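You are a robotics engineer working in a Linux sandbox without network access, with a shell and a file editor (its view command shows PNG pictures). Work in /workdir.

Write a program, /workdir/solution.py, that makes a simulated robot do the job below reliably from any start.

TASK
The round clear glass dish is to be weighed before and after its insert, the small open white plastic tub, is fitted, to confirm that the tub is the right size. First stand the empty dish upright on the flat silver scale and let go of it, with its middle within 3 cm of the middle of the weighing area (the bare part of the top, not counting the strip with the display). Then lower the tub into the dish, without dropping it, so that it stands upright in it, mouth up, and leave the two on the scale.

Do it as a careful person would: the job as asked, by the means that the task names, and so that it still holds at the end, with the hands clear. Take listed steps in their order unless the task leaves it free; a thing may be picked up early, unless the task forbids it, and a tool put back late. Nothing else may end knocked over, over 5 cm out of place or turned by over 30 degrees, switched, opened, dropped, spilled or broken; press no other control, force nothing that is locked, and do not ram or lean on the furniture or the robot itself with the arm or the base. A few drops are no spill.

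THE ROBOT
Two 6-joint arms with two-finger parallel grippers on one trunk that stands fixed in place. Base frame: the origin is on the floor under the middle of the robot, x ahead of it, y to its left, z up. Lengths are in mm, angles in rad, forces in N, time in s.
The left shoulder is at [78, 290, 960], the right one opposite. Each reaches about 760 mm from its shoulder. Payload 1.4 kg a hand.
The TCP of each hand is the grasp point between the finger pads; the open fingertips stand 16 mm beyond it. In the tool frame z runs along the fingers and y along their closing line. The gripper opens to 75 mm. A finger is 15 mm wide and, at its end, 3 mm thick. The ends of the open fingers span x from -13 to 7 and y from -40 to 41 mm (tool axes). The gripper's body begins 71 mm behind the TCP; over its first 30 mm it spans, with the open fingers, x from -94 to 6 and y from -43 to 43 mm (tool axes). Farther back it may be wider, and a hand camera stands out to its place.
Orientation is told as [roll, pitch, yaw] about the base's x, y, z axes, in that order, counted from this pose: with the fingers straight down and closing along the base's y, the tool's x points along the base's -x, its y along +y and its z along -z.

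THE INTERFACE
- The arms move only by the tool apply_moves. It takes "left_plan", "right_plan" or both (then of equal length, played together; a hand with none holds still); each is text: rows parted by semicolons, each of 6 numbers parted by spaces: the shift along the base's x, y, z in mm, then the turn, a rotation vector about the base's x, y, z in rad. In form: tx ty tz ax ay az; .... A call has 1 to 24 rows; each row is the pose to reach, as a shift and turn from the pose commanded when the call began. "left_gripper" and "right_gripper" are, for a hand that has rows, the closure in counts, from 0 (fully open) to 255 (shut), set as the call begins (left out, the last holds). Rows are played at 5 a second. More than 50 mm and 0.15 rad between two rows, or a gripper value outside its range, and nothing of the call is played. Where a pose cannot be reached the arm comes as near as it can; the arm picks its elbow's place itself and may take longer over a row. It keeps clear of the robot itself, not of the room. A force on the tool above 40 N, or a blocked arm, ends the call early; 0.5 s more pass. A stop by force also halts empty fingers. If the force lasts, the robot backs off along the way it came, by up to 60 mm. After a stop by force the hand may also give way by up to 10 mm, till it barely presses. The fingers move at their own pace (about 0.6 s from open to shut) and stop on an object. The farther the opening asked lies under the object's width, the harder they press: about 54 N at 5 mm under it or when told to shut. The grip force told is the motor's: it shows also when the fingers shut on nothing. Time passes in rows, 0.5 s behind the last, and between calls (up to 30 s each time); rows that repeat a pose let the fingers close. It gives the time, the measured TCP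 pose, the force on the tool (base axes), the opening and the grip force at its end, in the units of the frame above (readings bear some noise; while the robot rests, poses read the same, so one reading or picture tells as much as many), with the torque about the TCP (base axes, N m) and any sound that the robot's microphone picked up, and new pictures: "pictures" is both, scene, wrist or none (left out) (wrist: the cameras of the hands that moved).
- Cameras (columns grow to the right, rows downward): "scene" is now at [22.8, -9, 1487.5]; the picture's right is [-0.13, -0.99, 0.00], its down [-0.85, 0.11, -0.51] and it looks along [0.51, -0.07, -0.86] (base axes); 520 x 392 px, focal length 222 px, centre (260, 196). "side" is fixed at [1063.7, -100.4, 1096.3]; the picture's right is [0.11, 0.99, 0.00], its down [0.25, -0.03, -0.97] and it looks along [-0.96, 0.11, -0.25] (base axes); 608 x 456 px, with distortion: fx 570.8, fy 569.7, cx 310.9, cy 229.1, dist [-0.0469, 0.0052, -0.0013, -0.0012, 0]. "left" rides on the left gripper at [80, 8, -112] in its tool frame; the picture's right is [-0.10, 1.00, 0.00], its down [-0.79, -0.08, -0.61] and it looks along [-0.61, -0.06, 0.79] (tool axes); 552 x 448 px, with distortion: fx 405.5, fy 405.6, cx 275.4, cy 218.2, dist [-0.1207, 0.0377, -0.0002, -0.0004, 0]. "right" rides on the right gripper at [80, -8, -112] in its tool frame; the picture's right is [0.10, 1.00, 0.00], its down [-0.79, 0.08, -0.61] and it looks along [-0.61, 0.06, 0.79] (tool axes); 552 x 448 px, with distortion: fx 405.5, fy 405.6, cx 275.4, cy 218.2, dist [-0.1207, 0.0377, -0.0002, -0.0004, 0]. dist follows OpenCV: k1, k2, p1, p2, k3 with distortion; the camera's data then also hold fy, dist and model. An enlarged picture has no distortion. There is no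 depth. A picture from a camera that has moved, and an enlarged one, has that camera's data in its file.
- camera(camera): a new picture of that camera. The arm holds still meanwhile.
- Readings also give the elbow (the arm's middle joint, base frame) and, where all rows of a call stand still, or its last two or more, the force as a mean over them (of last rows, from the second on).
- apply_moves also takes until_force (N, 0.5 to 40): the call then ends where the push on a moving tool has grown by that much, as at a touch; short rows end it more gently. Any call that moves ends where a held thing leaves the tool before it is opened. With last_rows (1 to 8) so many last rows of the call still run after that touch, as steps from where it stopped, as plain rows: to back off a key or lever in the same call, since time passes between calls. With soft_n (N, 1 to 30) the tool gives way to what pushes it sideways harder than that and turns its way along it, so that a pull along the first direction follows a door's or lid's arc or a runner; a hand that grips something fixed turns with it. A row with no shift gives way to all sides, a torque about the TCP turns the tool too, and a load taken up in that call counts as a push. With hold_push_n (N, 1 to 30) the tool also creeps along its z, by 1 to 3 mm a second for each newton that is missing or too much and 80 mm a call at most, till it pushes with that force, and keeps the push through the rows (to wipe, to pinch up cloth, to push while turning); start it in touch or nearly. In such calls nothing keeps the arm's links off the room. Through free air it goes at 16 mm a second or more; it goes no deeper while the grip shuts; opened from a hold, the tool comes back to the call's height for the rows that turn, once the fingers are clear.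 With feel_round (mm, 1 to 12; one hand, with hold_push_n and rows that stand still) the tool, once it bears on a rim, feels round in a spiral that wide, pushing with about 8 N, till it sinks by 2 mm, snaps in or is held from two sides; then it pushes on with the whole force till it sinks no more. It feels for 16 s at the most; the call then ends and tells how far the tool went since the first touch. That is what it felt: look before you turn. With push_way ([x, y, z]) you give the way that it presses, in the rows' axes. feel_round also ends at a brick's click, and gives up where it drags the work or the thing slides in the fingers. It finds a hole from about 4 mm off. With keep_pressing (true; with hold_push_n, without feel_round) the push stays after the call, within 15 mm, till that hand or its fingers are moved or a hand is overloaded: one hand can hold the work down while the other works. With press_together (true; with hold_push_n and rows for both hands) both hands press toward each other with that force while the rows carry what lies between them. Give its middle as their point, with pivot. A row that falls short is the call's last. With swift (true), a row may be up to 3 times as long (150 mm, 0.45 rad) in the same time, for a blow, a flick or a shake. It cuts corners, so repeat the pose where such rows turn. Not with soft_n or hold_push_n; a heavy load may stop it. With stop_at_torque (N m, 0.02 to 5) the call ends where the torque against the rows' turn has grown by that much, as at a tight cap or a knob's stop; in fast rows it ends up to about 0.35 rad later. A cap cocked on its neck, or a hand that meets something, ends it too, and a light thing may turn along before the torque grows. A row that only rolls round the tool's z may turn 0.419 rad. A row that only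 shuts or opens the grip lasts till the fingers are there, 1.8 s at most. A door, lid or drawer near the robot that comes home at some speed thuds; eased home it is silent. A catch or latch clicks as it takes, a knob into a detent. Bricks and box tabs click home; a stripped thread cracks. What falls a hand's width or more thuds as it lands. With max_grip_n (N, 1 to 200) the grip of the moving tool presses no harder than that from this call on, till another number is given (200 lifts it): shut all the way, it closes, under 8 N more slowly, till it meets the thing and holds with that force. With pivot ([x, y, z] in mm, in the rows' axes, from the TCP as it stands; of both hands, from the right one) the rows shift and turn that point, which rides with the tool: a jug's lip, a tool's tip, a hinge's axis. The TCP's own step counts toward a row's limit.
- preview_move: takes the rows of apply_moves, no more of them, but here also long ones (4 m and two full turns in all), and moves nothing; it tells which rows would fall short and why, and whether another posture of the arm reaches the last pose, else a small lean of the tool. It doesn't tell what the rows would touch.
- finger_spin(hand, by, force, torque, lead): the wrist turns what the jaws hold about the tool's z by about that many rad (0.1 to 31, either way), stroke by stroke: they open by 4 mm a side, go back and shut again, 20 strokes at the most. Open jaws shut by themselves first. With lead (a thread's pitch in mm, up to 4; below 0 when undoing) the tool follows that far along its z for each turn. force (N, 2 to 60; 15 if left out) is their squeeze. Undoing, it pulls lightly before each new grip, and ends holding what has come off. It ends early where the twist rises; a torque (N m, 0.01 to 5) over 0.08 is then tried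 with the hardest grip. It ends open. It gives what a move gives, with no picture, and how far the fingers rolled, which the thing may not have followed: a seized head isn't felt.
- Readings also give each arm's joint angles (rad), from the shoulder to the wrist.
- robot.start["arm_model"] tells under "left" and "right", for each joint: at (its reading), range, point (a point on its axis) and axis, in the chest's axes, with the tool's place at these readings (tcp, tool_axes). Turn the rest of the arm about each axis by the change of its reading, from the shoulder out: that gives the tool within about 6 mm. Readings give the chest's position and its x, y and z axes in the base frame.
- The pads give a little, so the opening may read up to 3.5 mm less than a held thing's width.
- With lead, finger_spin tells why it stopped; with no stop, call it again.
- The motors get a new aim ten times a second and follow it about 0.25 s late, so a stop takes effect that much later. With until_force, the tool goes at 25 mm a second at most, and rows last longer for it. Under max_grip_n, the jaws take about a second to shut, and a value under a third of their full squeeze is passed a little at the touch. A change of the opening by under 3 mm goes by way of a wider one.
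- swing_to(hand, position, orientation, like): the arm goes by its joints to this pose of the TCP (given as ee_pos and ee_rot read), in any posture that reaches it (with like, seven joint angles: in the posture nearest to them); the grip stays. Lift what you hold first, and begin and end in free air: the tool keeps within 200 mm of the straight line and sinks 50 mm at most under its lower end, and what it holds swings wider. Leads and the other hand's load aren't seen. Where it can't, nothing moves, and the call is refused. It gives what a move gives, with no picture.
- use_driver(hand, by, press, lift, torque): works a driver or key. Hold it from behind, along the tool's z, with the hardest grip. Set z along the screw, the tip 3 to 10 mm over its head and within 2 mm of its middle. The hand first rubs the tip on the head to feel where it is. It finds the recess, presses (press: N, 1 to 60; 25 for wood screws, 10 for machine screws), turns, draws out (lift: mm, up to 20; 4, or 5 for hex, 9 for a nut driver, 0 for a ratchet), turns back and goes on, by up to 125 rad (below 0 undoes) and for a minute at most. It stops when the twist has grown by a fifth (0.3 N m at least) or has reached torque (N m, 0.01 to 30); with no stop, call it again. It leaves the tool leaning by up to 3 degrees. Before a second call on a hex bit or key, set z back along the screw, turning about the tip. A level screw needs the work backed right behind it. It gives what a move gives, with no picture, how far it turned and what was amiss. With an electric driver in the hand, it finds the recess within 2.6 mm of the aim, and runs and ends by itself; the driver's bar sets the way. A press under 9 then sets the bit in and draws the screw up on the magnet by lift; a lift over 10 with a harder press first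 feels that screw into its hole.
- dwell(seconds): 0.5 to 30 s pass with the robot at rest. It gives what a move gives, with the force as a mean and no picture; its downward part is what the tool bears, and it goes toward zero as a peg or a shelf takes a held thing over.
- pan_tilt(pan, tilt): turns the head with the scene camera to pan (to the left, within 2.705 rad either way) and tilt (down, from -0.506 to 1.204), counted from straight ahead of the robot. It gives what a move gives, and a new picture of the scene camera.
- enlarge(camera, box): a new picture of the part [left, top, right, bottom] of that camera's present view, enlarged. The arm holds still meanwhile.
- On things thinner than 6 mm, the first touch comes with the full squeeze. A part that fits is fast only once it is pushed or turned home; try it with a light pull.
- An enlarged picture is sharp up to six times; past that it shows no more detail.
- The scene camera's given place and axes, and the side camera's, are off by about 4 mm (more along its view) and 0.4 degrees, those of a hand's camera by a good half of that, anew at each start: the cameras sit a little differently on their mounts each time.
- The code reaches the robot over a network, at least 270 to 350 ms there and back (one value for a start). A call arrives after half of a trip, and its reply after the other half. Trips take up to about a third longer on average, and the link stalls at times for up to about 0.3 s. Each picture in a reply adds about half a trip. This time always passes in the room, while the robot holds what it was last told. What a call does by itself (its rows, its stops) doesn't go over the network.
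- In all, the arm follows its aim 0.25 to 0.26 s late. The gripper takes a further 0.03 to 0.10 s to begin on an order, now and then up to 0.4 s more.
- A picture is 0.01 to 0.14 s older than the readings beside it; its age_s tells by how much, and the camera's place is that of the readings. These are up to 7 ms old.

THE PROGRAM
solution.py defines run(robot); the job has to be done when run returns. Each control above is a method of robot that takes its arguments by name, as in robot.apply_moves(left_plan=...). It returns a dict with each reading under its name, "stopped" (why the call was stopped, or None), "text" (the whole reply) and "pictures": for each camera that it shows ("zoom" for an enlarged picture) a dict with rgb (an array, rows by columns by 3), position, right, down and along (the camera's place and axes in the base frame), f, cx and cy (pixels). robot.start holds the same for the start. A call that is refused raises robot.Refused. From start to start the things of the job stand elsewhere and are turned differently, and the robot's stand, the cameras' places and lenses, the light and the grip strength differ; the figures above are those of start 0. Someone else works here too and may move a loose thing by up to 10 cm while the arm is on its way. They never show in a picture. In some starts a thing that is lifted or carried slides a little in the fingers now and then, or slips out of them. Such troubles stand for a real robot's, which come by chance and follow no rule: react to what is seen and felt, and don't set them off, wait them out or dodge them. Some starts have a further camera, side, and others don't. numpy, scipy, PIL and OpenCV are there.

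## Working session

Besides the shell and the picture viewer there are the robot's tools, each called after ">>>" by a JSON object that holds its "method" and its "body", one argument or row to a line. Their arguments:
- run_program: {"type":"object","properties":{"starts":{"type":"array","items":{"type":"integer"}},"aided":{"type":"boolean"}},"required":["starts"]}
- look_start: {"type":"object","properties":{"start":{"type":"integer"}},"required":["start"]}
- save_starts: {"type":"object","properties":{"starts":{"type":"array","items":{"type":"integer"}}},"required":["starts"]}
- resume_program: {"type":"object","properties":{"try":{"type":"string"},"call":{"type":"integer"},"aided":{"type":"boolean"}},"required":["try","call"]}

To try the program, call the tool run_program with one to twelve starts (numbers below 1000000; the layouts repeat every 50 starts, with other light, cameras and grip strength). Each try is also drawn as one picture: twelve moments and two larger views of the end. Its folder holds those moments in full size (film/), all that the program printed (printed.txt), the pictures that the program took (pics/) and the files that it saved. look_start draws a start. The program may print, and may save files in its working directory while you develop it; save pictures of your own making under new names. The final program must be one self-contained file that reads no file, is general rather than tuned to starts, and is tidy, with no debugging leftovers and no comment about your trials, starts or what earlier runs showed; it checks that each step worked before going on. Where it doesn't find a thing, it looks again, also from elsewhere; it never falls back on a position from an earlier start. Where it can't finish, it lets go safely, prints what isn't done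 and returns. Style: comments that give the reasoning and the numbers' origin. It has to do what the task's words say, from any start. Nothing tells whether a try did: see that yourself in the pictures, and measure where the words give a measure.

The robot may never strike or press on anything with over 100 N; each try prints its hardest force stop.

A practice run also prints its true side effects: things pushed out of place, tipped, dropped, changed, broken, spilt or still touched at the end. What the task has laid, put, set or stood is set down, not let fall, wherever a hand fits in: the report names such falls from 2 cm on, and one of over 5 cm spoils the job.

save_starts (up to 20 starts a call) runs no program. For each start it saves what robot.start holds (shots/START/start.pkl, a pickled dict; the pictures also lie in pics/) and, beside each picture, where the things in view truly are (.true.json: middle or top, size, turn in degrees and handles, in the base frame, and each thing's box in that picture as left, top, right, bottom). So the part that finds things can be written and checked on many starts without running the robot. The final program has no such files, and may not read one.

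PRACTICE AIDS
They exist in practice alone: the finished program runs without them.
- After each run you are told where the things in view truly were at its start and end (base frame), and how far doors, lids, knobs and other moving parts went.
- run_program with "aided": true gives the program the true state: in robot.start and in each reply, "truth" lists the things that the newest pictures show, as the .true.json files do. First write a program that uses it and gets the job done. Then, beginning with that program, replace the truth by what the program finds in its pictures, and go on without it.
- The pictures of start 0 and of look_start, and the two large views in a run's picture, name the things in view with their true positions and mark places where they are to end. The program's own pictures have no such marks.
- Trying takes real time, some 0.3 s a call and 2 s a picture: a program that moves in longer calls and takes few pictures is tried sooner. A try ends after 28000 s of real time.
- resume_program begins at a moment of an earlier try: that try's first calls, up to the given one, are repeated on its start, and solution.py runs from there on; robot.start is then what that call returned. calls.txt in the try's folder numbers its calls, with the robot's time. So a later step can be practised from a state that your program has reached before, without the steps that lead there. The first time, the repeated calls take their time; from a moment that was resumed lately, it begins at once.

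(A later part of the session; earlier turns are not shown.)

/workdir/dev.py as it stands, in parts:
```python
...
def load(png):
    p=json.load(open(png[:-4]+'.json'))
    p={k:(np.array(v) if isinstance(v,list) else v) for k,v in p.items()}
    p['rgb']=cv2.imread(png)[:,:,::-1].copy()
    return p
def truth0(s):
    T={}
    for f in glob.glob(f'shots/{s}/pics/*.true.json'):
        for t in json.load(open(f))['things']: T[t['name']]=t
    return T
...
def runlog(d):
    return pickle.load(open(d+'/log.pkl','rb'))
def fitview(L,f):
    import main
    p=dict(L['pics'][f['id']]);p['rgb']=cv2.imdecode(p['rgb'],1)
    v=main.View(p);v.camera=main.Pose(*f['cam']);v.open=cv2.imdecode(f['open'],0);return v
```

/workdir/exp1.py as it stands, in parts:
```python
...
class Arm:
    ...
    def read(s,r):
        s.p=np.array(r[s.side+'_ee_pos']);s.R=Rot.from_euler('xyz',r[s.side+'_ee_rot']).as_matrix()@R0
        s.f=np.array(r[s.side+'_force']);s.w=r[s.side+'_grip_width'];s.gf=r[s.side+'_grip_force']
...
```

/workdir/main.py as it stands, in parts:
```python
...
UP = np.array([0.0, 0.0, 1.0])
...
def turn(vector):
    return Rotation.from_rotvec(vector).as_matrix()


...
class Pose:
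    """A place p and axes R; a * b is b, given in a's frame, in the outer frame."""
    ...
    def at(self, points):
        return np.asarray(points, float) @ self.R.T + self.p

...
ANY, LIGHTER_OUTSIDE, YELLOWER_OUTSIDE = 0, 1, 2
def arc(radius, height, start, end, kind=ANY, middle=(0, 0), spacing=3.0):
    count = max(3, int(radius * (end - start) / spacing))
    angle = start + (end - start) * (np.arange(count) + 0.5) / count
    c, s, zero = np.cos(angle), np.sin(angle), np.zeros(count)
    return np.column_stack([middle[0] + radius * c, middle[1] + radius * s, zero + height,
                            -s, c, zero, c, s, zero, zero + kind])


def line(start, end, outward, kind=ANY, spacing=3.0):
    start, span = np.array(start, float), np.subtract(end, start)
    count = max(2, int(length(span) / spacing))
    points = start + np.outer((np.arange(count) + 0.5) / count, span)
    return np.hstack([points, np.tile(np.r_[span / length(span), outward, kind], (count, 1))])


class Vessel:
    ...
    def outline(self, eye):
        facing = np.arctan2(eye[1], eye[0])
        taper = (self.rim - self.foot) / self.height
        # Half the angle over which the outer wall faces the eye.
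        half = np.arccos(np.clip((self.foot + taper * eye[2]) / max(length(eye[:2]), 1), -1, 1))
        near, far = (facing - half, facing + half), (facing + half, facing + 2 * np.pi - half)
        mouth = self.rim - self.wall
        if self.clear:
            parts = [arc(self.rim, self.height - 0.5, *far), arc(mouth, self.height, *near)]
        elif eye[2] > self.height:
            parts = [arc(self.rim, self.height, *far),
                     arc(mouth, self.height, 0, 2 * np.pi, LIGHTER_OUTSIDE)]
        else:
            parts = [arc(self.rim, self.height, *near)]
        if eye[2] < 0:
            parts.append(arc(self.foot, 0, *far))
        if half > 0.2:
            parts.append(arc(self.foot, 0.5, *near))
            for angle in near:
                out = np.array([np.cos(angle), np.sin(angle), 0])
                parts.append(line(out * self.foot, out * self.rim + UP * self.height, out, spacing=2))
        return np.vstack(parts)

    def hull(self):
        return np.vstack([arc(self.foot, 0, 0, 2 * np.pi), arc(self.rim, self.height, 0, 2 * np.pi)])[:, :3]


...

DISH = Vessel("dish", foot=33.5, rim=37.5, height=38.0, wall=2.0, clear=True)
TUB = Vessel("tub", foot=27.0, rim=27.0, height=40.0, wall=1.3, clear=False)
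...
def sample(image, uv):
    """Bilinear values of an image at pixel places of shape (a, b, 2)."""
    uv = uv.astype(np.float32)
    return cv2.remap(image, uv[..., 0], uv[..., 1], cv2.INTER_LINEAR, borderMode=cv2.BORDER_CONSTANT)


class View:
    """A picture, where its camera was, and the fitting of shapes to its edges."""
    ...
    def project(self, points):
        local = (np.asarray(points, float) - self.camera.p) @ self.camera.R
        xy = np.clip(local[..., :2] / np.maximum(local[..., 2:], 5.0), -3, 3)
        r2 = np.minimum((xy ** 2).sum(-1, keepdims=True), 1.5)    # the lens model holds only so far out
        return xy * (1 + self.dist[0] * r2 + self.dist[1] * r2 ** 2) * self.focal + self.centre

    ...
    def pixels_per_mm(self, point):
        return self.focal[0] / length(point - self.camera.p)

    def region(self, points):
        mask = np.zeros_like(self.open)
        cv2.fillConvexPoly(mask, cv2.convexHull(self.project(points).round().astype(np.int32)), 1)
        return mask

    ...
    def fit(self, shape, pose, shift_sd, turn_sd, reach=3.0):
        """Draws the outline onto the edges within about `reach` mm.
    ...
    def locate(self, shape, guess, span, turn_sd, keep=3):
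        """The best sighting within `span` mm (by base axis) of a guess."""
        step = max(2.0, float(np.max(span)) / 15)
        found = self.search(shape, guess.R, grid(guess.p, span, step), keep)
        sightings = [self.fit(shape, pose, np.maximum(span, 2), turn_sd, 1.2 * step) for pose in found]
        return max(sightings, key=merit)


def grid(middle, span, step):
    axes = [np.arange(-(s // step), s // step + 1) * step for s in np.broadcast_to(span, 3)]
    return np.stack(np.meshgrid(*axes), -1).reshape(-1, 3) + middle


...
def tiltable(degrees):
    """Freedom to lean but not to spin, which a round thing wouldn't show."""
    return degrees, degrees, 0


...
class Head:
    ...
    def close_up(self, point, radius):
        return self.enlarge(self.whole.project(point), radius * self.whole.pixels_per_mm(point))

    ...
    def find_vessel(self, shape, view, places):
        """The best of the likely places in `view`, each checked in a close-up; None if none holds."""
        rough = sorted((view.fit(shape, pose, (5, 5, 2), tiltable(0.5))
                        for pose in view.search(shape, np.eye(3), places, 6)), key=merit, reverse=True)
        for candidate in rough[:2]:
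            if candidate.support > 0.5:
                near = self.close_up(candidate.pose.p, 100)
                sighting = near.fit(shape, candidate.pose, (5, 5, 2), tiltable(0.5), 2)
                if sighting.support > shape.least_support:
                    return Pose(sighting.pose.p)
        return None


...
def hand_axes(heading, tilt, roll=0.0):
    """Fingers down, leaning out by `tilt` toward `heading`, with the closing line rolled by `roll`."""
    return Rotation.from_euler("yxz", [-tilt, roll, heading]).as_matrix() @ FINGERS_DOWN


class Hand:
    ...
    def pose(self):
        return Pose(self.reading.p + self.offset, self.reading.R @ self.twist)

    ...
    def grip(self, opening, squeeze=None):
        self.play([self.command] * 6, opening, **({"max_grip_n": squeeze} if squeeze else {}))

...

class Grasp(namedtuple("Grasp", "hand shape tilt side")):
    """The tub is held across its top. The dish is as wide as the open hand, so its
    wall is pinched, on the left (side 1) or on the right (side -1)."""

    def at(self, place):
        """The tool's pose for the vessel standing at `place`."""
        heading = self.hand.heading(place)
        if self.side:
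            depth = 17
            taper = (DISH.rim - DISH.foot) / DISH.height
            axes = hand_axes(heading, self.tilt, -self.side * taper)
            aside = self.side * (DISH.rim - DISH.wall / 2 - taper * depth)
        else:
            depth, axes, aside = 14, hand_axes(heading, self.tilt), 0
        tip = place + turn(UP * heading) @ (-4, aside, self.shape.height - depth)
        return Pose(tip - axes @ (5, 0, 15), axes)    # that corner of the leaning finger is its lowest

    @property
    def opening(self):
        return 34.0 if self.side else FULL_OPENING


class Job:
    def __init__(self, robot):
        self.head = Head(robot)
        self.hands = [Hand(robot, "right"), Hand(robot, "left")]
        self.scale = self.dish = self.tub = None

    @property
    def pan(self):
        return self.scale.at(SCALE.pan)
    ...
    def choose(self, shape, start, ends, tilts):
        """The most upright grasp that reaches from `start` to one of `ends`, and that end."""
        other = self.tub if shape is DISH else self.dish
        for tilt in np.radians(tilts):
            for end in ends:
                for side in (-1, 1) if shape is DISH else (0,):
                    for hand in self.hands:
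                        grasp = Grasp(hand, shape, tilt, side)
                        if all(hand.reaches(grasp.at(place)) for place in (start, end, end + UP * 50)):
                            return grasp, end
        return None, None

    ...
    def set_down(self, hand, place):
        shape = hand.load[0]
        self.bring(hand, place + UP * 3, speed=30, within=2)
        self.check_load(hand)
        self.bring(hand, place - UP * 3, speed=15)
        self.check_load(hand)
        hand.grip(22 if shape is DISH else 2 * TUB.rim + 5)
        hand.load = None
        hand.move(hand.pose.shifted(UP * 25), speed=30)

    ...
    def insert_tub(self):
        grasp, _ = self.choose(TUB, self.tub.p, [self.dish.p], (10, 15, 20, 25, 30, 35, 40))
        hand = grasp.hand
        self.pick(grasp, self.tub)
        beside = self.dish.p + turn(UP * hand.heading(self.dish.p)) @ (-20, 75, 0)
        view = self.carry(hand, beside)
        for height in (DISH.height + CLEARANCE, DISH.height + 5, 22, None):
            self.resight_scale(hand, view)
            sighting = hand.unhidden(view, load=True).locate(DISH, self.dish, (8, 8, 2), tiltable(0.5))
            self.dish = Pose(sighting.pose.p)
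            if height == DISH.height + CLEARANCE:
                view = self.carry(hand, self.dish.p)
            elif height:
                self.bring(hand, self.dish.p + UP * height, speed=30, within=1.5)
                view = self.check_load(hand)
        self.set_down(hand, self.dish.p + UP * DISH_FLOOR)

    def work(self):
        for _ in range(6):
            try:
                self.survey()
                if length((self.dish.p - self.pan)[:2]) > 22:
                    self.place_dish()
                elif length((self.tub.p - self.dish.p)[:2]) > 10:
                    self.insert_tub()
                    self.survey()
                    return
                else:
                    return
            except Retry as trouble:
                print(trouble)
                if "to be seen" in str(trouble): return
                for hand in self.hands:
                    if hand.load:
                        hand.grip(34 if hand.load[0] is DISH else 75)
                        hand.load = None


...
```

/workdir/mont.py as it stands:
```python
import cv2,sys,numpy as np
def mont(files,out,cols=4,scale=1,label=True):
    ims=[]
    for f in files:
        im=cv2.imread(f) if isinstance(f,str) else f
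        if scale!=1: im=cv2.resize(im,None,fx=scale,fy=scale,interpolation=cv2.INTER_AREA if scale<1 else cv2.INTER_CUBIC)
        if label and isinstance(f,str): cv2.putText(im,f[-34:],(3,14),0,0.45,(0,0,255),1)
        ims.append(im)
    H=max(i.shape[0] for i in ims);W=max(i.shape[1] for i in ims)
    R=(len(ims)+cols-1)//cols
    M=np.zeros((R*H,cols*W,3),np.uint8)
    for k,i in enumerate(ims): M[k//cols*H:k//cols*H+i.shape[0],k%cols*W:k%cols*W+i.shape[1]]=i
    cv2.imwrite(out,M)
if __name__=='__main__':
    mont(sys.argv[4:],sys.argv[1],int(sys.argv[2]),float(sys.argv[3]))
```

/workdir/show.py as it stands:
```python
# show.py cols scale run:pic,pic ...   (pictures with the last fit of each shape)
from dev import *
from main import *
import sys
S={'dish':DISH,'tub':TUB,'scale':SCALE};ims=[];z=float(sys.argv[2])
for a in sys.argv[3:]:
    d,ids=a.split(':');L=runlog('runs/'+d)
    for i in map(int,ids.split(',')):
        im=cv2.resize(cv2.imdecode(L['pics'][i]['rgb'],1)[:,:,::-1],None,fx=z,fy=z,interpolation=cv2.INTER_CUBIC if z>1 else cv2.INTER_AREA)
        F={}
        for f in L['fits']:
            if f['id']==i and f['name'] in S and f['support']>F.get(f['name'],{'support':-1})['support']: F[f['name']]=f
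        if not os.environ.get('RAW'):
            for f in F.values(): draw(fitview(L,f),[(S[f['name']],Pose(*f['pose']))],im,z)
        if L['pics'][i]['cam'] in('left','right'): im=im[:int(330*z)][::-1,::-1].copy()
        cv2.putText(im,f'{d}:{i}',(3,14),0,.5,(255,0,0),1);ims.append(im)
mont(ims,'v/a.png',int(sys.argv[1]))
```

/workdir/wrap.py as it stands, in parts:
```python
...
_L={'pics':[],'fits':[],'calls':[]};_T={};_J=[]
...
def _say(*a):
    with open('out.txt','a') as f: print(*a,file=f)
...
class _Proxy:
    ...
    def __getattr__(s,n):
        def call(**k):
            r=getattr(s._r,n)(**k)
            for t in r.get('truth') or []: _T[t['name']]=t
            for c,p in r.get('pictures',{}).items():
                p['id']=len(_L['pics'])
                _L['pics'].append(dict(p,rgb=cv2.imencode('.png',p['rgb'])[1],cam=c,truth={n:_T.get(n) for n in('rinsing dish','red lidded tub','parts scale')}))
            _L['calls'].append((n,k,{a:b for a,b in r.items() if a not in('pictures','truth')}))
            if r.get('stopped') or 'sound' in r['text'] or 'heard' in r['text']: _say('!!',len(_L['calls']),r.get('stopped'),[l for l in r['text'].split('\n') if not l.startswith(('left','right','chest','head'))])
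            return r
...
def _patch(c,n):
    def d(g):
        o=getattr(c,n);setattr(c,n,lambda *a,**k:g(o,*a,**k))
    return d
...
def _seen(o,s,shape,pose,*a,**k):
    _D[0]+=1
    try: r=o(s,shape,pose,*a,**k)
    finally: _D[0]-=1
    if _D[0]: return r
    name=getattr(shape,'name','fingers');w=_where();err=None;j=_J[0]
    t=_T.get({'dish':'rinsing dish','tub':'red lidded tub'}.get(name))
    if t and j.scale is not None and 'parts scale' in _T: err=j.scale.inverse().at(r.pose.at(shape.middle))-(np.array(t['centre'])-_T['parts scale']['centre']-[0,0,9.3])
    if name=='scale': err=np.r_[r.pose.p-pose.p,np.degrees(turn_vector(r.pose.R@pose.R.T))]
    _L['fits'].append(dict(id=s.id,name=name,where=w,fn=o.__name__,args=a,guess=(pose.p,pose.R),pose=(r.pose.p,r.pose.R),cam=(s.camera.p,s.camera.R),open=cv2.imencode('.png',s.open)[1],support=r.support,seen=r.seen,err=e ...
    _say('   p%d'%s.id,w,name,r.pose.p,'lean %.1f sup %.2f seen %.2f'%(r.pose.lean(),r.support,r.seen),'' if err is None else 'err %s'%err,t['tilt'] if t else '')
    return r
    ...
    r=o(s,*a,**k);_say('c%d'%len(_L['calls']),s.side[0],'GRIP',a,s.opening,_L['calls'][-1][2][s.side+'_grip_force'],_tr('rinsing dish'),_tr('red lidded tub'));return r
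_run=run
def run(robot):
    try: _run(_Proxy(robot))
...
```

View /workdir/v/a.png

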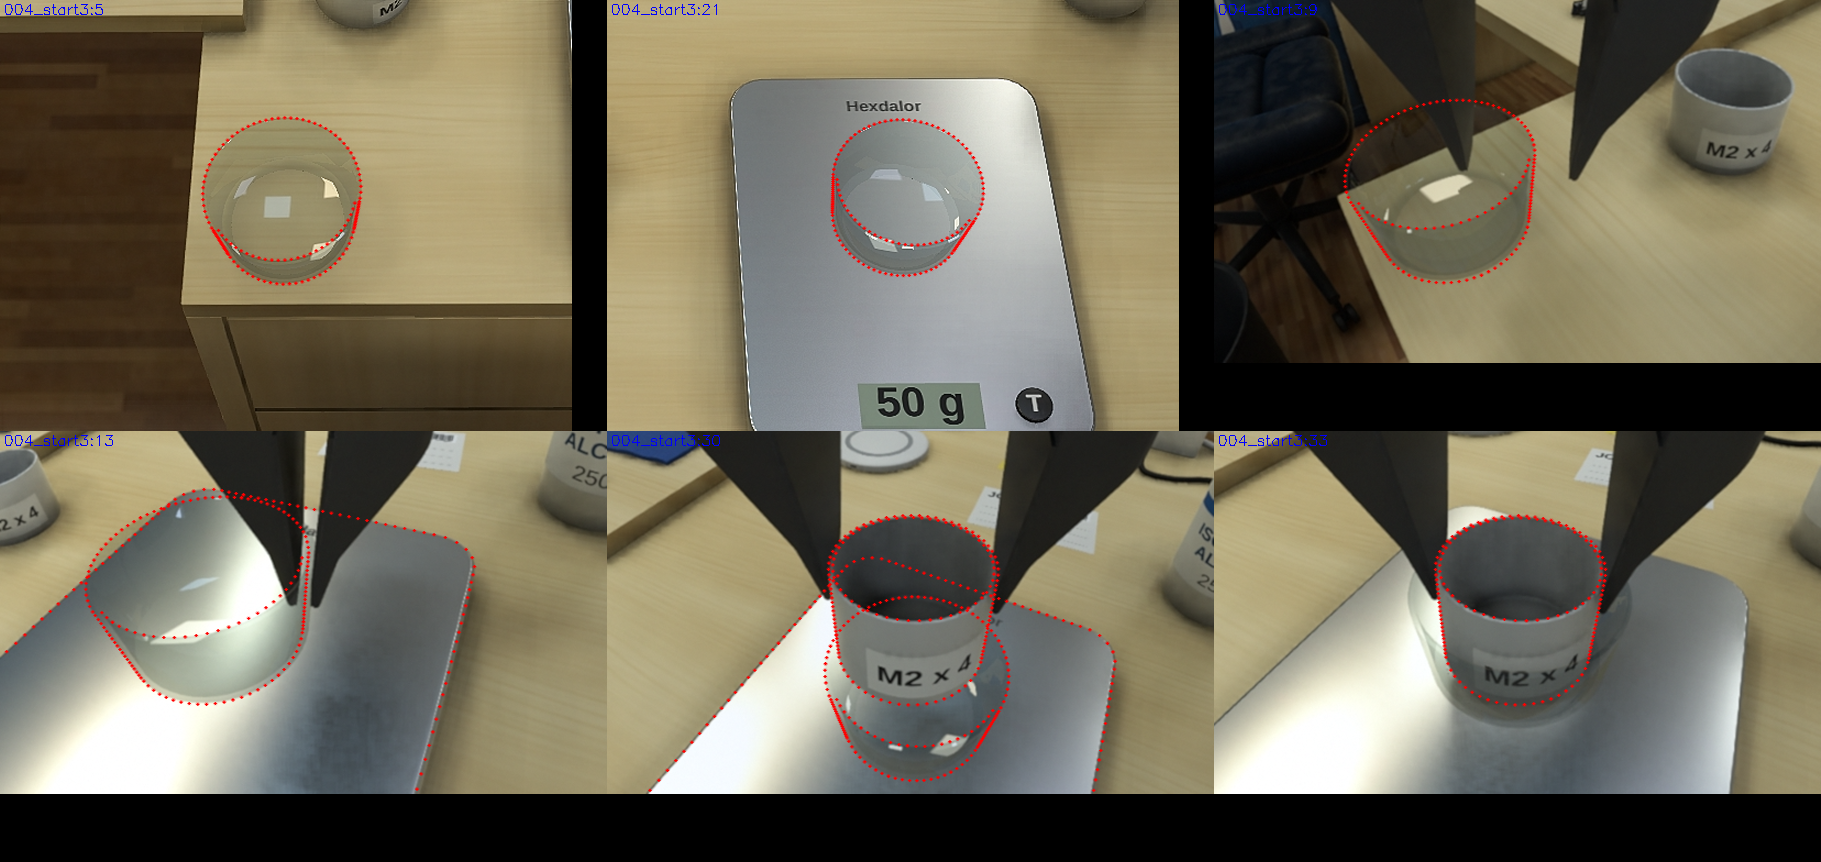

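```bash
cd /workdir; cat > t6.py <<'E'
from dev import *
from main import *
from scipy.optimize import least_squares
# polar unwrapped views of the rim / foot circles at the true pose
L=runlog('runs/004_start3');ims=[]
def unwrap(v,p,h):
    A,Rr=np.meshgrid(np.radians(np.arange(-180,180,0.5)),np.arange(42,28,-0.1))
    im=sample(v.rgb,v.project(p+np.stack([Rr*np.cos(A),Rr*np.sin(A),A*0+h],-1))).astype(float)
    im=np.clip((im-cv2.GaussianBlur(im.mean(0,keepdims=True),(0,0),8))*5+128,0,255).astype(np.uint8)[:,:,::-1].copy()
    for r in (32,34,36,38): im[(42-r)*10,::8]=(0,0,255);cv2.putText(im,str(r),(0,(42-r)*10),0,.4,(0,0,255))
    return im
for i in (5,21):
    f=[f for f in L['fits'] if f['id']==i][-1];v=fitview(L,f);T=L['pics'][i]['truth']
    p=Pose(*f['scale']).at(np.array(T['rinsing dish']['centre'])-T['parts scale']['centre']-[0,0,9.3+19.2]);print(T['rinsing dish'])
    ims+=[unwrap(v,p,38),unwrap(v,p,1)]
for s in (0,3):
    v=View(load(f'runs/002_start{s}/pics/001_zoom.png'));r=v.locate(DISH,Pose(np.array(truth0(s)['rinsing dish']['centre'])-[0,0,19.5]),(10,10,0),0)
    print(r.pose.p,r.support,truth0(s)['rinsing dish']['centre']);ims+=[unwrap(v,r.pose.p,38),unwrap(v,r.pose.p,1)]
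mont(ims,'v/a.png',2)
E
python3 t6.py
```

```text
{'name': 'rinsing dish', 'centre': [342.0, 68.0, 771.0], 'size': [76.0, 74.0, 38.0], 'yaw': -63.0, 'tilt': 0, 'foot_top_z': [751.0, 790.0]}
{'name': 'rinsing dish', 'centre': [438.0, -159.0, 789.0], 'size': [76.0, 74.0, 38.0], 'yaw': -95.0, 'tilt': 0, 'foot_top_z': [769.0, 808.0]}
[390.4  80.6 758.8] 0.8351556707120062 [383.0, 85.0, 771.0]
[338.5  63.  754.3] 0.7956995571909773 [342.0, 68.0, 771.0]
```

View /workdir/v/a.png

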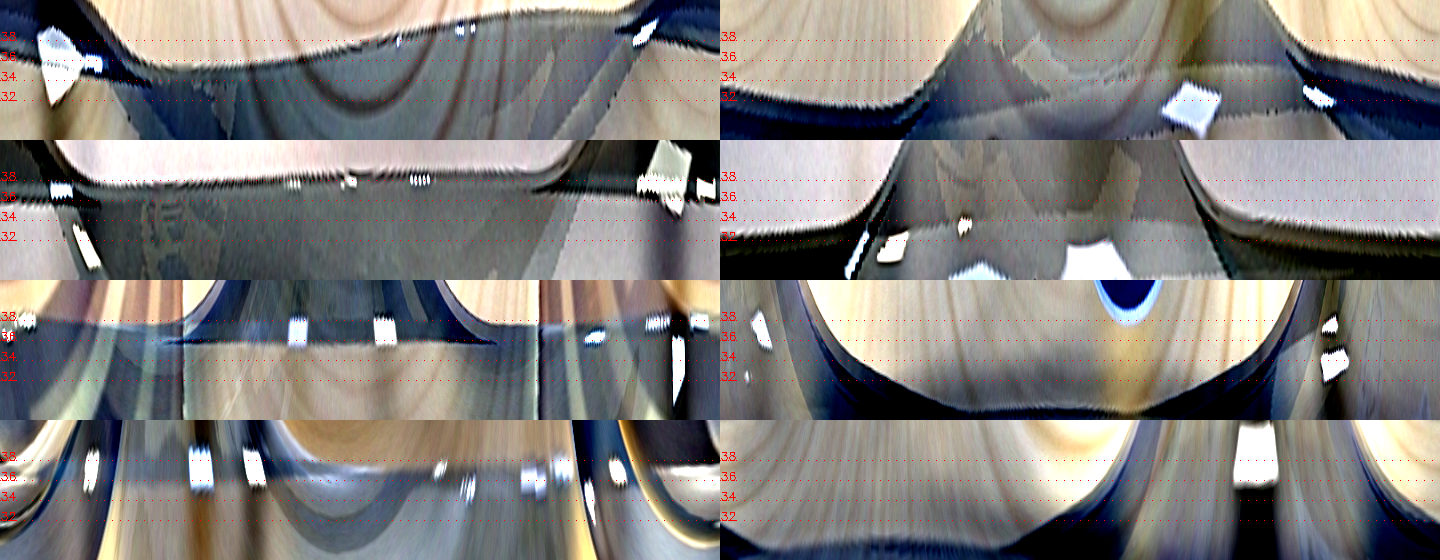

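```bash
cd /workdir; cat > ed.py <<'E'
class Ed:
    def __init__(s,f='main.py'): s.f=f;s.t=open(f).read()
    def rep(s,a,b):
        assert s.t.count(a)==1,(s.t.count(a),a); s.t=s.t.replace(a,b)
    def span(s,a,b,new):
        assert s.t.count(a)==1,(s.t.count(a),a)
        i=s.t.index(a);j=s.t.index(b,i+1) if b else len(s.t);s.t=s.t[:i]+new+s.t[j:]
    def save(s):
        open(s.f,'w').write(s.t);open('solution.py','w').write(open('main.py').read()+open('wrap.py').read())
E
python3 - <<'E'
from ed import Ed
e=Ed()
e.span('        mouth = self.rim - self.wall','    def hull(self)','''        mouth = self.rim - self.wall
        if self.clear:    # the glass has a rounded foot, and both faces of its wall show
            parts = [arc(self.rim, self.height - 0.4, *far), arc(mouth, self.height, *near)]
            foot_height, faces = 2.8, (0, self.wall)
        else:
            parts = [arc(self.rim, self.height, *far), arc(mouth, self.height, 0, 2 * np.pi, LIGHTER_OUTSIDE)]
            if eye[2] < self.height:
                parts = [arc(self.rim, self.height, *near)]
            foot_height, faces = 0.3, (0,)
        if eye[2] < 0:
            parts.append(arc(self.foot, 0, *far))
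        if half > 0.2:
            parts.append(arc(self.foot, foot_height, *near))
            for angle in near:
                out = np.array([np.cos(angle), np.sin(angle), 0])
                low, high = (out * (self.foot + taper * z) + UP * z for z in (2 * foot_height, self.height - foot_height))
                parts += [line(low - out * inset, high - out * inset, out, spacing=2 * len(faces)) for inset in faces]
        return np.vstack(parts)

''')
e.rep('foot=33.5, rim=37.5, height=38.0, wall=2.0','foot=33.5, rim=38.1, height=38.0, wall=1.8')
e.rep('''

def grid(middle''','''
    def looks_like(self, shape, pose):
        """Glass shows the colour of what is around it; the white tub stands out from wood."""
        inside = self.region(pose.at(shape.hull()))
        width = 2 * int(8 * self.pixels_per_mm(pose.p)) + 1
        around = cv2.dilate(inside, np.ones((width, width), np.uint8)) - inside
        if not (inside & self.open).any() or not (around & self.open).any():
            return False
        inner, outer = (np.median(self.colour[(mask & self.open) > 0], 0) for mask in (inside, around))
        self.last_colours = inner, outer
        if shape.clear:
            return -0.6 < inner[0] - outer[0] < 0.2 and abs(inner[1] - outer[1]) < 0.17
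        return inner[1] - outer[1] < 0.1


def grid(middle''')
e.span('        for candidate in rough[:2]:','        return None','''        for candidate in [s for s in rough if s.support > 0.5 and view.looks_like(shape, s.pose)][:2]:
            near = self.close_up(candidate.pose.p, 100)
            sighting = near.fit(shape, candidate.pose, (5, 5, 0.5), tiltable(0.2), 2)
            if sighting.support > shape.least_support:
                return Pose(sighting.pose.p)
''')
e.span('class Grasp(','class Job','''class Grasp(namedtuple("Grasp", "hand shape tilt side")):
    """A pinch on a vessel's wall, on its left (side 1) or its right (side -1).

    The dish is as wide as the open hand, and two fingers round the tub would wedge in the dish.
    """
    depth = 17.0      # of the fingertips under the rim

    def at(self, place):
        """The tool's pose for the vessel standing at `place`."""
        shape, heading = self.shape, self.hand.heading(place)
        taper = (shape.rim - shape.foot) / shape.height
        axes = hand_axes(heading, self.tilt, -self.side * taper)
        aside = self.side * (shape.rim - shape.wall / 2 - taper * self.depth)
        tip = place + turn(UP * heading) @ (-4, aside, shape.height - self.depth)
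        return Pose(tip - axes @ (5, 0, 15), axes)    # that corner of the leaning finger is its lowest

    @property
    def opening(self):
        return 0.9 * self.shape.rim


''')
e.rep("for side in (-1, 1) if shape is DISH else (0,):","for side in (-1, 1) if shape is DISH else (1, -1):")
e.rep("hand.grip(22 if shape is DISH else 2 * TUB.rim + 5)","hand.grip(20 if shape is DISH else hand.opening + 5)")
e.rep("hand.grip(34 if hand.load[0] is DISH else 75)","hand.grip(20)")
e.rep("(10, 15, 20, 25, 30, 35, 40)","(15, 20, 25, 30, 35, 40, 45)")
e.save()
e=Ed('wrap.py')
e.rep("            r=getattr(s._r,n)(**k)\n","            import time;t0=time.time();r=getattr(s._r,n)(**k);r['wall']=(t0,time.time())\n")
e.rep("    _say('   p%d'%s.id,","    if not w.startswith('find_') or (s.focal[0]>1100 and name!='scale'): _say('   p%d'%s.id,")
e.rep("_run=run\n","""@_patch(View,'looks_like')
def _(o,s,sh,p):
    r=o(s,sh,p);_L.setdefault('colours',[]).append((s.id,sh.name,p.p,r,getattr(s,'last_colours',None)));return r
_run=run
""")
e.save()
E
cat > o.sh <<'E'
cat runs/$1/out.txt | sed 's/\.0\b//g; s/\. / /g; s/  */ /g; s/\[ /[/g; s/<[a-z_]*//' | cut -c1-150
E
```

```text
(no output)
```

>>> {"method": "run_program", "body": {
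  "starts": [0,1,4,7,11],
  "aided": true
}}

```text
start 0: the program ran to its end; ended at 157 s after 94 calls; force stops 0; side effects: none; picture: runs/005_start0/film.png
truly, at the start (base frame, mm): rinsing dish middle [383.0, 85.0, 771.0], turned -86.0 degrees; parts scale pan top [438.0, -110.0, 769.0], turned -90.0 degrees; red lidded tub middle [516.0, 88.0, 771.0], turned 124.0 degrees; parts scale tare button middle [334.0, -165.0, 771.0], slid to -0.0 (shut 0.0, open 2.0); parts scale middle [420.0, -110.0, 760.0], turned -90.0 degrees; wad of old tape middle [500.0, 220.0, 775.0]; bottle cap middle [610.0, -250.0, 881.0], turned -90.0 degrees; blue microfibre cloth middle [620.0, 262.0, 773.0], its own corners [[540.0, 332.0, 773.0], [550.0, 182.0, 773.0], [699.0, 193.0, 773.0], [690.0, 343.0, 773.0]], 100% lying open; upper cabinet drawer middle [484.0, -141.0, 631.0], slid to 0.0 (shut 0.0, open 360.0); isopropyl alcohol bottle middle [610.0, -250.0, 818.0], turned -90.0 degrees; white job ticket middle [650.0, -120.0, 752.0], its own corners [[617.0, -72.0, 752.0], [624.0, -172.0, 752.0], [684.0, -168.0, 752.0], [677.0, -68.0, 752.0]], 100% lying open
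truly, at the end (base frame, mm): rinsing dish middle [442.0, -107.0, 789.0], turned -108.0 degrees; parts scale pan top [438.0, -110.0, 769.0], turned -90.0 degrees; red lidded tub middle [439.0, -109.0, 793.0], turned 108.0 degrees; parts scale tare button middle [334.0, -165.0, 771.0], slid to -0.0 (shut 0.0, open 2.0); wad of old tape middle [500.0, 220.0, 775.0]; parts scale middle [420.0, -110.0, 760.0], turned -90.0 degrees; bottle cap middle [610.0, -250.0, 881.0], turned -90.0 degrees; isopropyl alcohol bottle middle [610.0, -250.0, 818.0], turned -90.0 degrees
truly, parts that move: parts scale tare button slides from 0 (shut) to 2 (open) mm: -0 at the start, -0 to -0 on the way, -0 at the end; upper cabinet drawer slides from 0 (shut) to 360 (open) mm: 0 at the start, 0 to 0 on the way, 0 at the end; lower cabinet drawer slides from 0 (shut) to 360 (open) mm: 0 at the start, 0 to 0 on the way, 0 at the end

start 1: the program ran to its end; ended at 144 s after 87 calls; force stops 0; side effects: none; picture: runs/005_start1/film.png
truly, at the start (base frame, mm): rinsing dish middle [407.0, -3.0, 771.0], turned -103.0 degrees; parts scale pan top [438.0, -160.0, 769.0], turned -90.0 degrees; red lidded tub middle [498.0, -17.0, 771.0], turned -98.0 degrees; parts scale tare button middle [334.0, -215.0, 771.0], slid to -0.0 (shut 0.0, open 2.0); parts scale middle [420.0, -160.0, 760.0], turned -90.0 degrees; wad of old tape middle [500.0, 170.0, 775.0]; bottle cap middle [610.0, -300.0, 881.0], turned -90.0 degrees; isopropyl alcohol bottle middle [610.0, -300.0, 818.0], turned -90.0 degrees; upper cabinet drawer middle [484.0, -191.0, 631.0], slid to 0.0 (shut 0.0, open 360.0); white job ticket middle [650.0, -170.0, 752.0], its own corners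 [[617.0, -122.0, 752.0], [624.0, -222.0, 752.0], [683.0, -218.0, 752.0], [677.0, -118.0, 752.0]], 100% lying open; blue microfibre cloth middle [620.0, 212.0, 773.0], its own corners [[540.0, 282.0, 773.0], [550.0, 132.0, 773.0], [699.0, 143.0, 773.0], [690.0, 293.0, 773.0]], 100% lying open
truly, at the end (base frame, mm): rinsing dish middle [432.0, -155.0, 789.0], turned -126.0 degrees; parts scale pan top [438.0, -160.0, 769.0], turned -90.0 degrees; red lidded tub middle [432.0, -158.0, 793.0], turned -107.0 degrees; parts scale tare button middle [334.0, -215.0, 771.0], slid to -0.0 (shut 0.0, open 2.0); parts scale middle [420.0, -160.0, 760.0], turned -90.0 degrees; wad of old tape middle [500.0, 170.0, 775.0]; bottle cap middle [610.0, -300.0, 881.0], turned -90.0 degrees; isopropyl alcohol bottle middle [610.0, -300.0, 818.0], turned -90.0 degrees; blue microfibre cloth middle [620.0, 212.0, 773.0], its own corners [[540.0, 282.0, 773.0], [550.0, 132.0, 773.0], [699.0, 143.0, 773.0], [690.0, 293.0, 773.0]], 100% lying open
truly, parts that move: parts scale tare button slides from 0 (shut) to 2 (open) mm: -0 at the start, -0 to -0 on the way, -0 at the end; upper cabinet drawer slides from 0 (shut) to 360 (open) mm: 0 at the start, 0 to 0 on the way, 0 at the end; lower cabinet drawer slides from 0 (shut) to 360 (open) mm: 0 at the start, 0 to 0 on the way, 0 at the end

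start 4: the program ran to its end; ended at 143 s after 88 calls; force stops 0; side effects: none; picture: runs/005_start4/film.png
truly, at the start (base frame, mm): rinsing dish middle [354.0, 46.0, 771.0], turned 169.0 degrees; parts scale pan top [438.0, -160.0, 769.0], turned -90.0 degrees; red lidded tub middle [516.0, 15.0, 771.0], turned -78.0 degrees; parts scale tare button middle [334.0, -215.0, 771.0], slid to -0.0 (shut 0.0, open 2.0); parts scale middle [420.0, -160.0, 760.0], turned -90.0 degrees; wad of old tape middle [500.0, 170.0, 775.0]; bottle cap middle [610.0, -300.0, 881.0], turned -90.0 degrees; isopropyl alcohol bottle middle [610.0, -300.0, 818.0], turned -90.0 degrees; upper cabinet drawer middle [484.0, -191.0, 631.0], slid to 0.0 (shut 0.0, open 360.0); white job ticket middle [650.0, -170.0, 752.0], its own corners [[617.0, -122.0, 752.0], [624.0, -222.0, 752.0], [683.0, -218.0, 752.0], [677.0, -118.0, 752.0]], 100% lying open; wireless charging pad middle [695.0, 0.0, 756.0], turned -90.0 degrees
truly, at the end (base frame, mm): rinsing dish middle [436.0, -153.0, 789.0], turned 134.0 degrees; parts scale pan top [438.0, -160.0, 769.0], turned -90.0 degrees; red lidded tub middle [437.0, -157.0, 793.0], turned -93.0 degrees; parts scale tare button middle [334.0, -215.0, 771.0], slid to -0.0 (shut 0.0, open 2.0); parts scale middle [420.0, -160.0, 760.0], turned -90.0 degrees; wad of old tape middle [519.0, 439.0, 775.0]; wad of old tape middle [500.0, 170.0, 775.0]; bottle cap middle [610.0, -300.0, 881.0], turned -90.0 degrees; isopropyl alcohol bottle middle [610.0, -300.0, 818.0], turned -90.0 degrees; blue microfibre cloth middle [620.0, 212.0, 773.0], its own corners [[540.0, 282.0, 773.0], [550.0, 132.0, 773.0], [699.0, 143.0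, 773.0], [690.0, 293.0, 773.0]], 100% lying open
truly, parts that move: parts scale tare button slides from 0 (shut) to 2 (open) mm: -0 at the start, -0 to -0 on the way, -0 at the end; upper cabinet drawer slides from 0 (shut) to 360 (open) mm: 0 at the start, 0 to 0 on the way, 0 at the end; lower cabinet drawer slides from 0 (shut) to 360 (open) mm: 0 at the start, 0 to 0 on the way, 0 at the end

start 7: the program ran to its end; ended at 171 s after 105 calls; force stops 0; side effects: none; picture: runs/005_start7/film.png
truly, at the start (base frame, mm): rinsing dish middle [450.0, 110.0, 771.0], turned -41.0 degrees; parts scale pan top [438.0, -60.0, 769.0], turned -90.0 degrees; red lidded tub middle [573.0, 99.0, 771.0], turned 145.0 degrees; parts scale tare button middle [334.0, -115.0, 771.0], slid to -0.0 (shut 0.0, open 2.0); parts scale middle [420.0, -60.0, 760.0], turned -90.0 degrees; wad of old tape middle [500.0, 270.0, 775.0]; blue microfibre cloth middle [620.0, 312.0, 773.0], its own corners [[540.0, 382.0, 773.0], [550.0, 232.0, 773.0], [699.0, 243.0, 773.0], [690.0, 393.0, 773.0]], 100% lying open; bottle cap middle [610.0, -200.0, 881.0], turned -90.0 degrees; isopropyl alcohol bottle middle [610.0, -200.0, 818.0], turned -90.0 degrees; upper cabinet drawer middle [484.0, -91.0, 631.0], slid to 0.0 (shut 0.0, open 360.0); wireless charging pad middle [695.0, 100.0, 756.0], turned -90.0 degrees; white job ticket middle [650.0, -70.0, 752.0], its own corners [[617.0, -22.0, 752.0], [624.0, -122.0, 752.0], [684.0, -118.0, 752.0], [677.0, -18.0, 752.0]], 100% lying open
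truly, at the end (base frame, mm): rinsing dish middle [441.0, -56.0, 789.0], turned -54.0 degrees; parts scale pan top [438.0, -60.0, 769.0], turned -90.0 degrees; red lidded tub middle [440.0, -59.0, 793.0], turned 123.0 degrees; parts scale tare button middle [334.0, -115.0, 771.0], slid to -0.0 (shut 0.0, open 2.0); wad of old tape middle [500.0, 270.0, 775.0]; bottle cap middle [610.0, -200.0, 881.0], turned -90.0 degrees; parts scale middle [420.0, -60.0, 760.0], turned -90.0 degrees; isopropyl alcohol bottle middle [610.0, -200.0, 818.0], turned -90.0 degrees; blue microfibre cloth middle [620.0, 312.0, 773.0], its own corners [[540.0, 382.0, 773.0], [550.0, 232.0, 773.0], [699.0, 243.0, 773.0], [690.0, 393.0, 773.0]], 100% lying open
truly, parts that move: parts scale tare button slides from 0 (shut) to 2 (open) mm: -0 at the start, -0 to -0 on the way, -0 at the end; upper cabinet drawer slides from 0 (shut) to 360 (open) mm: 0 at the start, 0 to 0 on the way, 0 at the end; lower cabinet drawer slides from 0 (shut) to 360 (open) mm: 0 at the start, 0 to 0 on the way, 0 at the end
the dish isn't where it was

start 11: the program ran to its end; ended at 175 s after 105 calls; force stops 0; side effects: none; picture: runs/005_start11/film.png
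truly, at the start (base frame, mm): rinsing dish middle [418.0, -1.0, 771.0], turned -22.0 degrees; parts scale pan top [488.0, -160.0, 769.0], turned -90.0 degrees; red lidded tub middle [588.0, -3.0, 771.0], turned -36.0 degrees; parts scale tare button middle [384.0, -215.0, 771.0], slid to -0.0 (shut 0.0, open 2.0); parts scale middle [470.0, -160.0, 760.0], turned -90.0 degrees; bottle cap middle [660.0, -300.0, 881.0], turned -90.0 degrees; wad of old tape middle [550.0, 170.0, 775.0]; isopropyl alcohol bottle middle [660.0, -300.0, 818.0], turned -90.0 degrees; upper cabinet drawer middle [534.0, -191.0, 631.0], slid to 0.0 (shut 0.0, open 360.0); white job ticket middle [700.0, -170.0, 752.0], its own corners [[667.0, -122.0, 752.0], [674.0, -222.0, 752.0], [733.0, -218.0, 752.0], [727.0, -118.0, 752.0]], 100% lying open
truly, at the end (base frame, mm): rinsing dish middle [486.0, -152.0, 789.0], turned -36.0 degrees; parts scale pan top [488.0, -160.0, 769.0], turned -90.0 degrees; red lidded tub middle [487.0, -156.0, 793.0], turned -60.0 degrees; parts scale tare button middle [384.0, -215.0, 771.0], slid to -0.0 (shut 0.0, open 2.0); parts scale middle [470.0, -160.0, 760.0], turned -90.0 degrees; wad of old tape middle [550.0, 170.0, 775.0]; bottle cap middle [660.0, -300.0, 881.0], turned -90.0 degrees; isopropyl alcohol bottle middle [660.0, -300.0, 818.0], turned -90.0 degrees
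truly, parts that move: parts scale tare button slides from 0 (shut) to 2 (open) mm: -0 at the start, -0 to -0 on the way, -0 at the end; upper cabinet drawer slides from 0 (shut) to 360 (open) mm: 0 at the start, 0 to 0 on the way, 0 at the end; lower cabinet drawer slides from 0 (shut) to 360 (open) mm: 0 at the start, 0 to 0 on the way, 0 at the end
the dish isn't where it was
```

```bash
cd /workdir; for s in 0 1 4 7 11; do echo == $s; sh o.sh 005_start$s | grep -E '!!|GRIP|Error'; done; python3 -c "
from dev import *
import collections
L=runlog('runs/005_start0');D=collections.defaultdict(list)
for n,k,r in L['calls']: D[n].append(r['wall'][1]-r['wall'][0])
print({n:(len(v),round(sum(v))) for n,v in D.items()},L['calls'][-1][2]['wall'][1]-L['calls'][0][2]['wall'][0])"
```

```text
== 0
c19 r GRIP (0, 30) 4 32.6 [386 85 771]/2 [516 88 771]/0
c31 r GRIP (20,) 20.2 0.1 [439 -110 789]/0 [516 88 771]/0
c57 l GRIP (0, 30) 4.6 32.5 [439 -110 789]/0 [514 90 772]/2
c84 l GRIP (9.6,) 8.8 0 [442 -107 789]/0 [439 -109 793]/0
== 1
c19 r GRIP (0, 30) 3.9 30.3 [409 -4 771]/1 [498 -17 771]/0
c34 r GRIP (20,) 20.2 0.1 [439 -158 789]/0 [498 -17 771]/0
c57 r GRIP (0, 30) 4.8 30.5 [439 -158 789]/0 [498 -13 772]/2
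c77 r GRIP (9.8,) 10.1 0 [432 -155 789]/0 [432 -158 793]/0
== 4
c19 r GRIP (0, 30) 4.6 28.8 [356 46 772]/3 [516 15 771]/0
c35 r GRIP (20,) 19.6 0.1 [438 -157 789]/0 [516 15 771]/0
c57 r GRIP (0, 30) 5 28.2 [438 -157 789]/0 [515 17 772]/2
c78 r GRIP (10,) 9.9 0 [436 -153 789]/0 [437 -157 793]/0
== 7
!! RETRY 14 the dish isn't where it was
c35 l GRIP (0, 30) 4 29 [388 114 772]/2 [573 99 771]/0
c46 l GRIP (20,) 20.1 0 [439 -61 789]/0 [573 99 771]/0
c69 l GRIP (0, 30) 4.9 28.1 [439 -61 789]/0 [574 100 774]/3
c95 l GRIP (10.4,) 9.8 0 [441 -56 789]/0 [440 -59 793]/0
== 11
!! RETRY 14 the dish isn't where it was
c34 r GRIP (0, 30) 3.6 30.1 [515 -14 772]/2 [588 -3 771]/0
c48 r GRIP (20,) 19.5 0.1 [487 -159 789]/0 [588 -3 771]/0
c73 r GRIP (0, 30) 5.8 29.5 [487 -159 789]/0 [583 -4 772]/0
c95 r GRIP (10.8,) 11.3 0 [486 -152 789]/0 [487 -156 793]/0
{'apply_moves': (53, 149), 'pan_tilt': (3, 5), 'enlarge': (15, 16), 'camera': (23, 29)} 206.45563888549805
```

```bash
cd /workdir; sh o.sh 005_start11 | sed -n '/^c2[6-9]/,$p' | grep -v -E 'survey|sight_scale (fing|x1)' | cut -c1-128 | sed 's/lean/L/;s/sup 0/s/;s/seen 0/v/' ; python3 show.py 4 0.85 005_start11:$(python3 -c "
from dev import *
L=runlog('runs/005_start11');I=[i for i,p in enumerate(L['pics']) if p['cam']=='right'];print(','.join(map(str,[I[7],I[-11],I[-9],I[-7],I[-6],I[-5],I[-3],I[-1]])))")
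```

```text
c26 r pick x1 [489 -70 872.] miss [0.9 -0.3 1.8] w 34.9 F 0.5 [514 -13 771]/0 [588 -3 771]/0
 p16 pick dish [519.4 -8.8 746.5] L 0.4 s.90 v.96 err [1.2 0.8 0.8] 0
c28 r pick x1 [510 -59 833.] miss [-0.1 -1.8 -1.1] w 34.9 F 0.7 [514 -13 771]/0 [588 -3 771]/0
 p17 pick dish [519.6 -8.9 747.3] L 0.5 s.91 v.94 err [1.4 0.7 1.6] 0
c30 r pick x1 [522 -52 812.] miss [0.8 -1.1 1 ] w 34.9 F 0.9 [514 -13 771]/0 [588 -3 771]/0
 p18 pick dish [519.7 -8.5 747.2] L 0.4 s.91 v.93 err [1.5 1 1.5] 0
c32 r pick x1 [536 -42 784.] miss [-0.1 -0.6 0.9] w 34.9 F 0.1 [514 -13 771]/0 [588 -3 771]/0
 p19 pick dish [519.7 -7.9 747.2] L 0.5 s.93 v.90 err [1.5 1.6 1.6] 0
c34 r GRIP (0, 30) 3.6 30.1 [515 -14 772]/2 [588 -3 771]/0
 p20 check_load dish [520.2 -9 748.9] L 3.5 s.97 v.71 err [1.4 0.8 2.2] 2
c36 r pick x1 [536 -43 797.] miss [-0.6 -1 -4.3] w 3.6 F 0.4 [514 -14 779]/2 [588 -3 771]/0
 p21 check_load dish [520 -10 756.1] L 4 s.95 v.70 err [2.3 -0 2.4] 2
c39 r bring x2 [535 -42 812.] miss [-1.4 -0.3 -2.4] w 3.6 F -1.5 [512 -14 795]/1 [588 -3 771]/0
c40 r bring x1 [500 -192 812.] miss [-2.9 1.5 -1.2] w 3.6 F -1.3 [485 -158 798]/0 [588 -3 771]/0
 p22 check_load dish [491.7 -155.4 773.4] L 3.6 s.93 v.70 err [0.8 -0.4 0.8] 0
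 p22 resight_scale scale [476.9 -157 764 ] L 0.1 s.99 v.19 err [0.9 0.1 1.1 0.1 -0.1 -0.6] 
c44 r bring x3 [500 -192 803.] miss [0.6 0.2 1.6] w 3.6 F -0.2 [488 -159 791]/0 [588 -3 771]/0
 p23 check_load dish [495 -156.6 767 ] L 4.1 s.87 v.70 err [1 -0.7 1.2] 0
c46 r bring x1 [500 -192 797.] miss [-0.6 1.2 4.6] w 3.6 F -0.1 [487 -159 789]/1 [588 -3 771]/0
 p24 check_load dish [494.1 -155.9 764.2] L 4.6 s.93 v.70 err [1.1 -0 0.5] 1
c48 r GRIP (20,) 19.5 0.1 [487 -159 789]/0 [588 -3 771]/0
c49 r set_down x1 [500 -191 827.] miss [0.5 0.9 0.6] w 19.5 F -0.9 [487 -159 789]/0 [588 -3 771]/0
 p29 find_vessel tub [594.6 2.6 743.4] L 0.3 s.99 seen 1.00 err [2.4 1.4 -1.2] 0
 p30 find_vessel dish [493.3 -155.9 763.6] L 0.1 s.96 seen 1.00 err [0.2 0.1 -0 ] 0
 p31 sight_scale scale [476.4 -157.9 762.8] L 0 s.99 v.90 err [0.4 -0.8 -0.1 0 0 -0.1] 
 p31 sight_scale scale [476.4 -157.9 762.8] L 0 s.99 v.90 err [-0 0 0 -0 -0 -0.] 
c61 r pick x1 [527 -5 872.] miss [-0.4 -0.4 7 ] w 24.6 F -0.3 [487 -159 789]/0 [588 -3 771]/0
 p32 pick tub [597 0.4 744.4] L 0.5 s.98 v.88 err [4.9 -0.7 -0.3] 0
c63 r pick x1 [551 5 833.] miss [0.8 1.2 2.7] w 24.6 F 0.8 [487 -159 789]/0 [588 -3 771]/0
 p33 pick tub [598.8 -0.1 744.5] L 0.1 s.98 seen 1.00 err [6.6 -1.4 -0.1] 0
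c68 r pick x4 [564 11 811.] miss [-0.5 -0.2 -2.6] w 24.6 F 0 [487 -159 789]/0 [588 -3 771]/0
 p34 pick tub [598.5 -0.2 745.4] L 0.2 s.99 v.93 err [6.2 -1.4 0.8] 0
c71 r pick x2 [578 19 784.] miss [1.2 0 -0.8] w 24.6 F -0.3 [487 -159 789]/0 [588 -3 771]/0
 p35 pick tub [598.1 -0.3 745.8] L 0.2 s.96 v.85 err [5.8 -1.4 1.2] 0
c73 r GRIP (0, 30) 5.8 29.5 [487 -159 789]/0 [583 -4 772]/0
 p36 check_load tub [593.8 -0.8 746.1] L 1.6 s.98 v.68 err [6.3 -0.9 0.5] 0
c75 r pick x1 [579 18 793.] miss [-2.8 -1.7 -6.9] w 5.8 F -0.7 [487 -159 789]/0 [581 -5 776]/1
 p37 check_load tub [591.7 -2.7 750.8] L 2.3 s.98 v.69 err [6.5 -1.6 1.2] 1
c78 r bring x2 [577 16 810.] miss [0.3 1 0.9] w 5.8 F 0.1 [487 -159 789]/0 [582 -5 802]/0
c79 r bring x1 [436 -72 810.] miss [-0.7 -1.9 2.6] w 5.8 F -1.8 [487 -159 789]/0 [440 -95 805]/0
 p38 check_load tub [450.4 -92.9 777.9] L 2.8 s.98 v.69 err [5.2 -0.4 -0.8] 0
 p38 resight_scale scale [477 -159.2 764.3] L 0.2 s.99 v.11 err [1 -2 1.3 -0.2 0 -0.1] 
 p38 insert_tub dish [505.1 -156.1 760.3] L 0.9 s.95 v.54 err [11.8 -0.2 -3.3] 0
c82 r bring x2 [436 -74 845.] miss [-0.9 -2.2 -1.5] w 5.8 F -1.1 [487 -159 789]/0 [439 -97 836]/0
c83 r bring x1 [494 -135 845.] miss [-0.5 0 0.4] w 5.8 F -0.1 [487 -159 789]/0 [496 -159 838]/1
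 p39 check_load tub [505.7 -155.4 810.1] L 3.3 s.98 v.69 err [3.7 0.2 -1.6] 1
 p39 resight_scale scale [479.6 -157.9 762.2] L 0.4 s.99 v.21 err [3.6 -0.8 -0.8 -0.3 0.2 -0 ] 
 p39 insert_tub dish [496 -156.4 761.8] L 0.2 s.90 v.47 err [2.9 -0.5 -1.9] 0
c87 r bring x3 [485 -135 839.] miss [-0 -0.5 -0.3] w 5.8 F -0.3 [487 -159 789]/0 [487 -161 832]/1
 p40 check_load tub [497.3 -156.8 803.9] L 3.6 s.98 v.71 err [4.3 1.1 -1.8] 1
 p40 resight_scale scale [479.6 -157 762.6] L 0.3 s.99 v.24 err [3.6 0.1 -0.3 -0.2 0.2 0.1] 
 p40 insert_tub dish [495.5 -155.5 762.3] L 0 s.96 v.63 err [2.5 0.5 -1.3] 0
c89 r bring x1 [483 -134 820.] miss [-0 0.4 -0.2] w 5.8 F -0.4 [487 -159 789]/0 [486 -159 812]/1
 p41 check_load tub [495.1 -155.4 784.1] L 4 s.95 v.69 err [3.1 0.6 -1.5] 1
 p41 resight_scale scale [479.2 -156.6 762.5] L 0.5 s.99 v.23 err [3.2 0.5 -0.4 -0.5 0.1 -0.1] 
 p41 insert_tub dish [495.8 -155.7 762.3] L 0.2 s.96 v.64 err [2.7 0.3 -1.3] 0
c91 r bring x1 [485 -134 804.] miss [-1.3 0.9 -0.6] w 5.8 F -0.3 [487 -159 789]/0 [486 -159 796]/1
 p42 check_load tub [494.7 -154.8 768.4] L 4.2 s.98 v.68 err [2.7 1.1 -1.3] 1
c93 r bring x1 [485 -134 798.] miss [0.7 1.9 3.5] w 5.8 F 1.6 [488 -159 789]/0 [488 -158 794]/2
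 p43 check_load tub [497.9 -153.8 766.3] L 4.7 s.98 v.68 err [3.7 0.9 -1.4] 2
c95 r GRIP (10.8,) 11.3 0 [486 -152 789]/0 [487 -156 793]/0
c96 r set_down x1 [487 -133 827.] miss [1.7 0.5 0.8] w 11.3 F -0.5 [486 -152 789]/0 [487 -156 793]/0
 p48 find_vessel tub [495.5 -153.1 762.7] L 0.4 s.96 seen 1.00 err [2.6 -0.2 -3.8] 0
 p49 find_vessel dish [491.7 -148.7 764.3] L 0.1 s.97 seen 1.00 err [-0.3 0.3 0.7] 0
```

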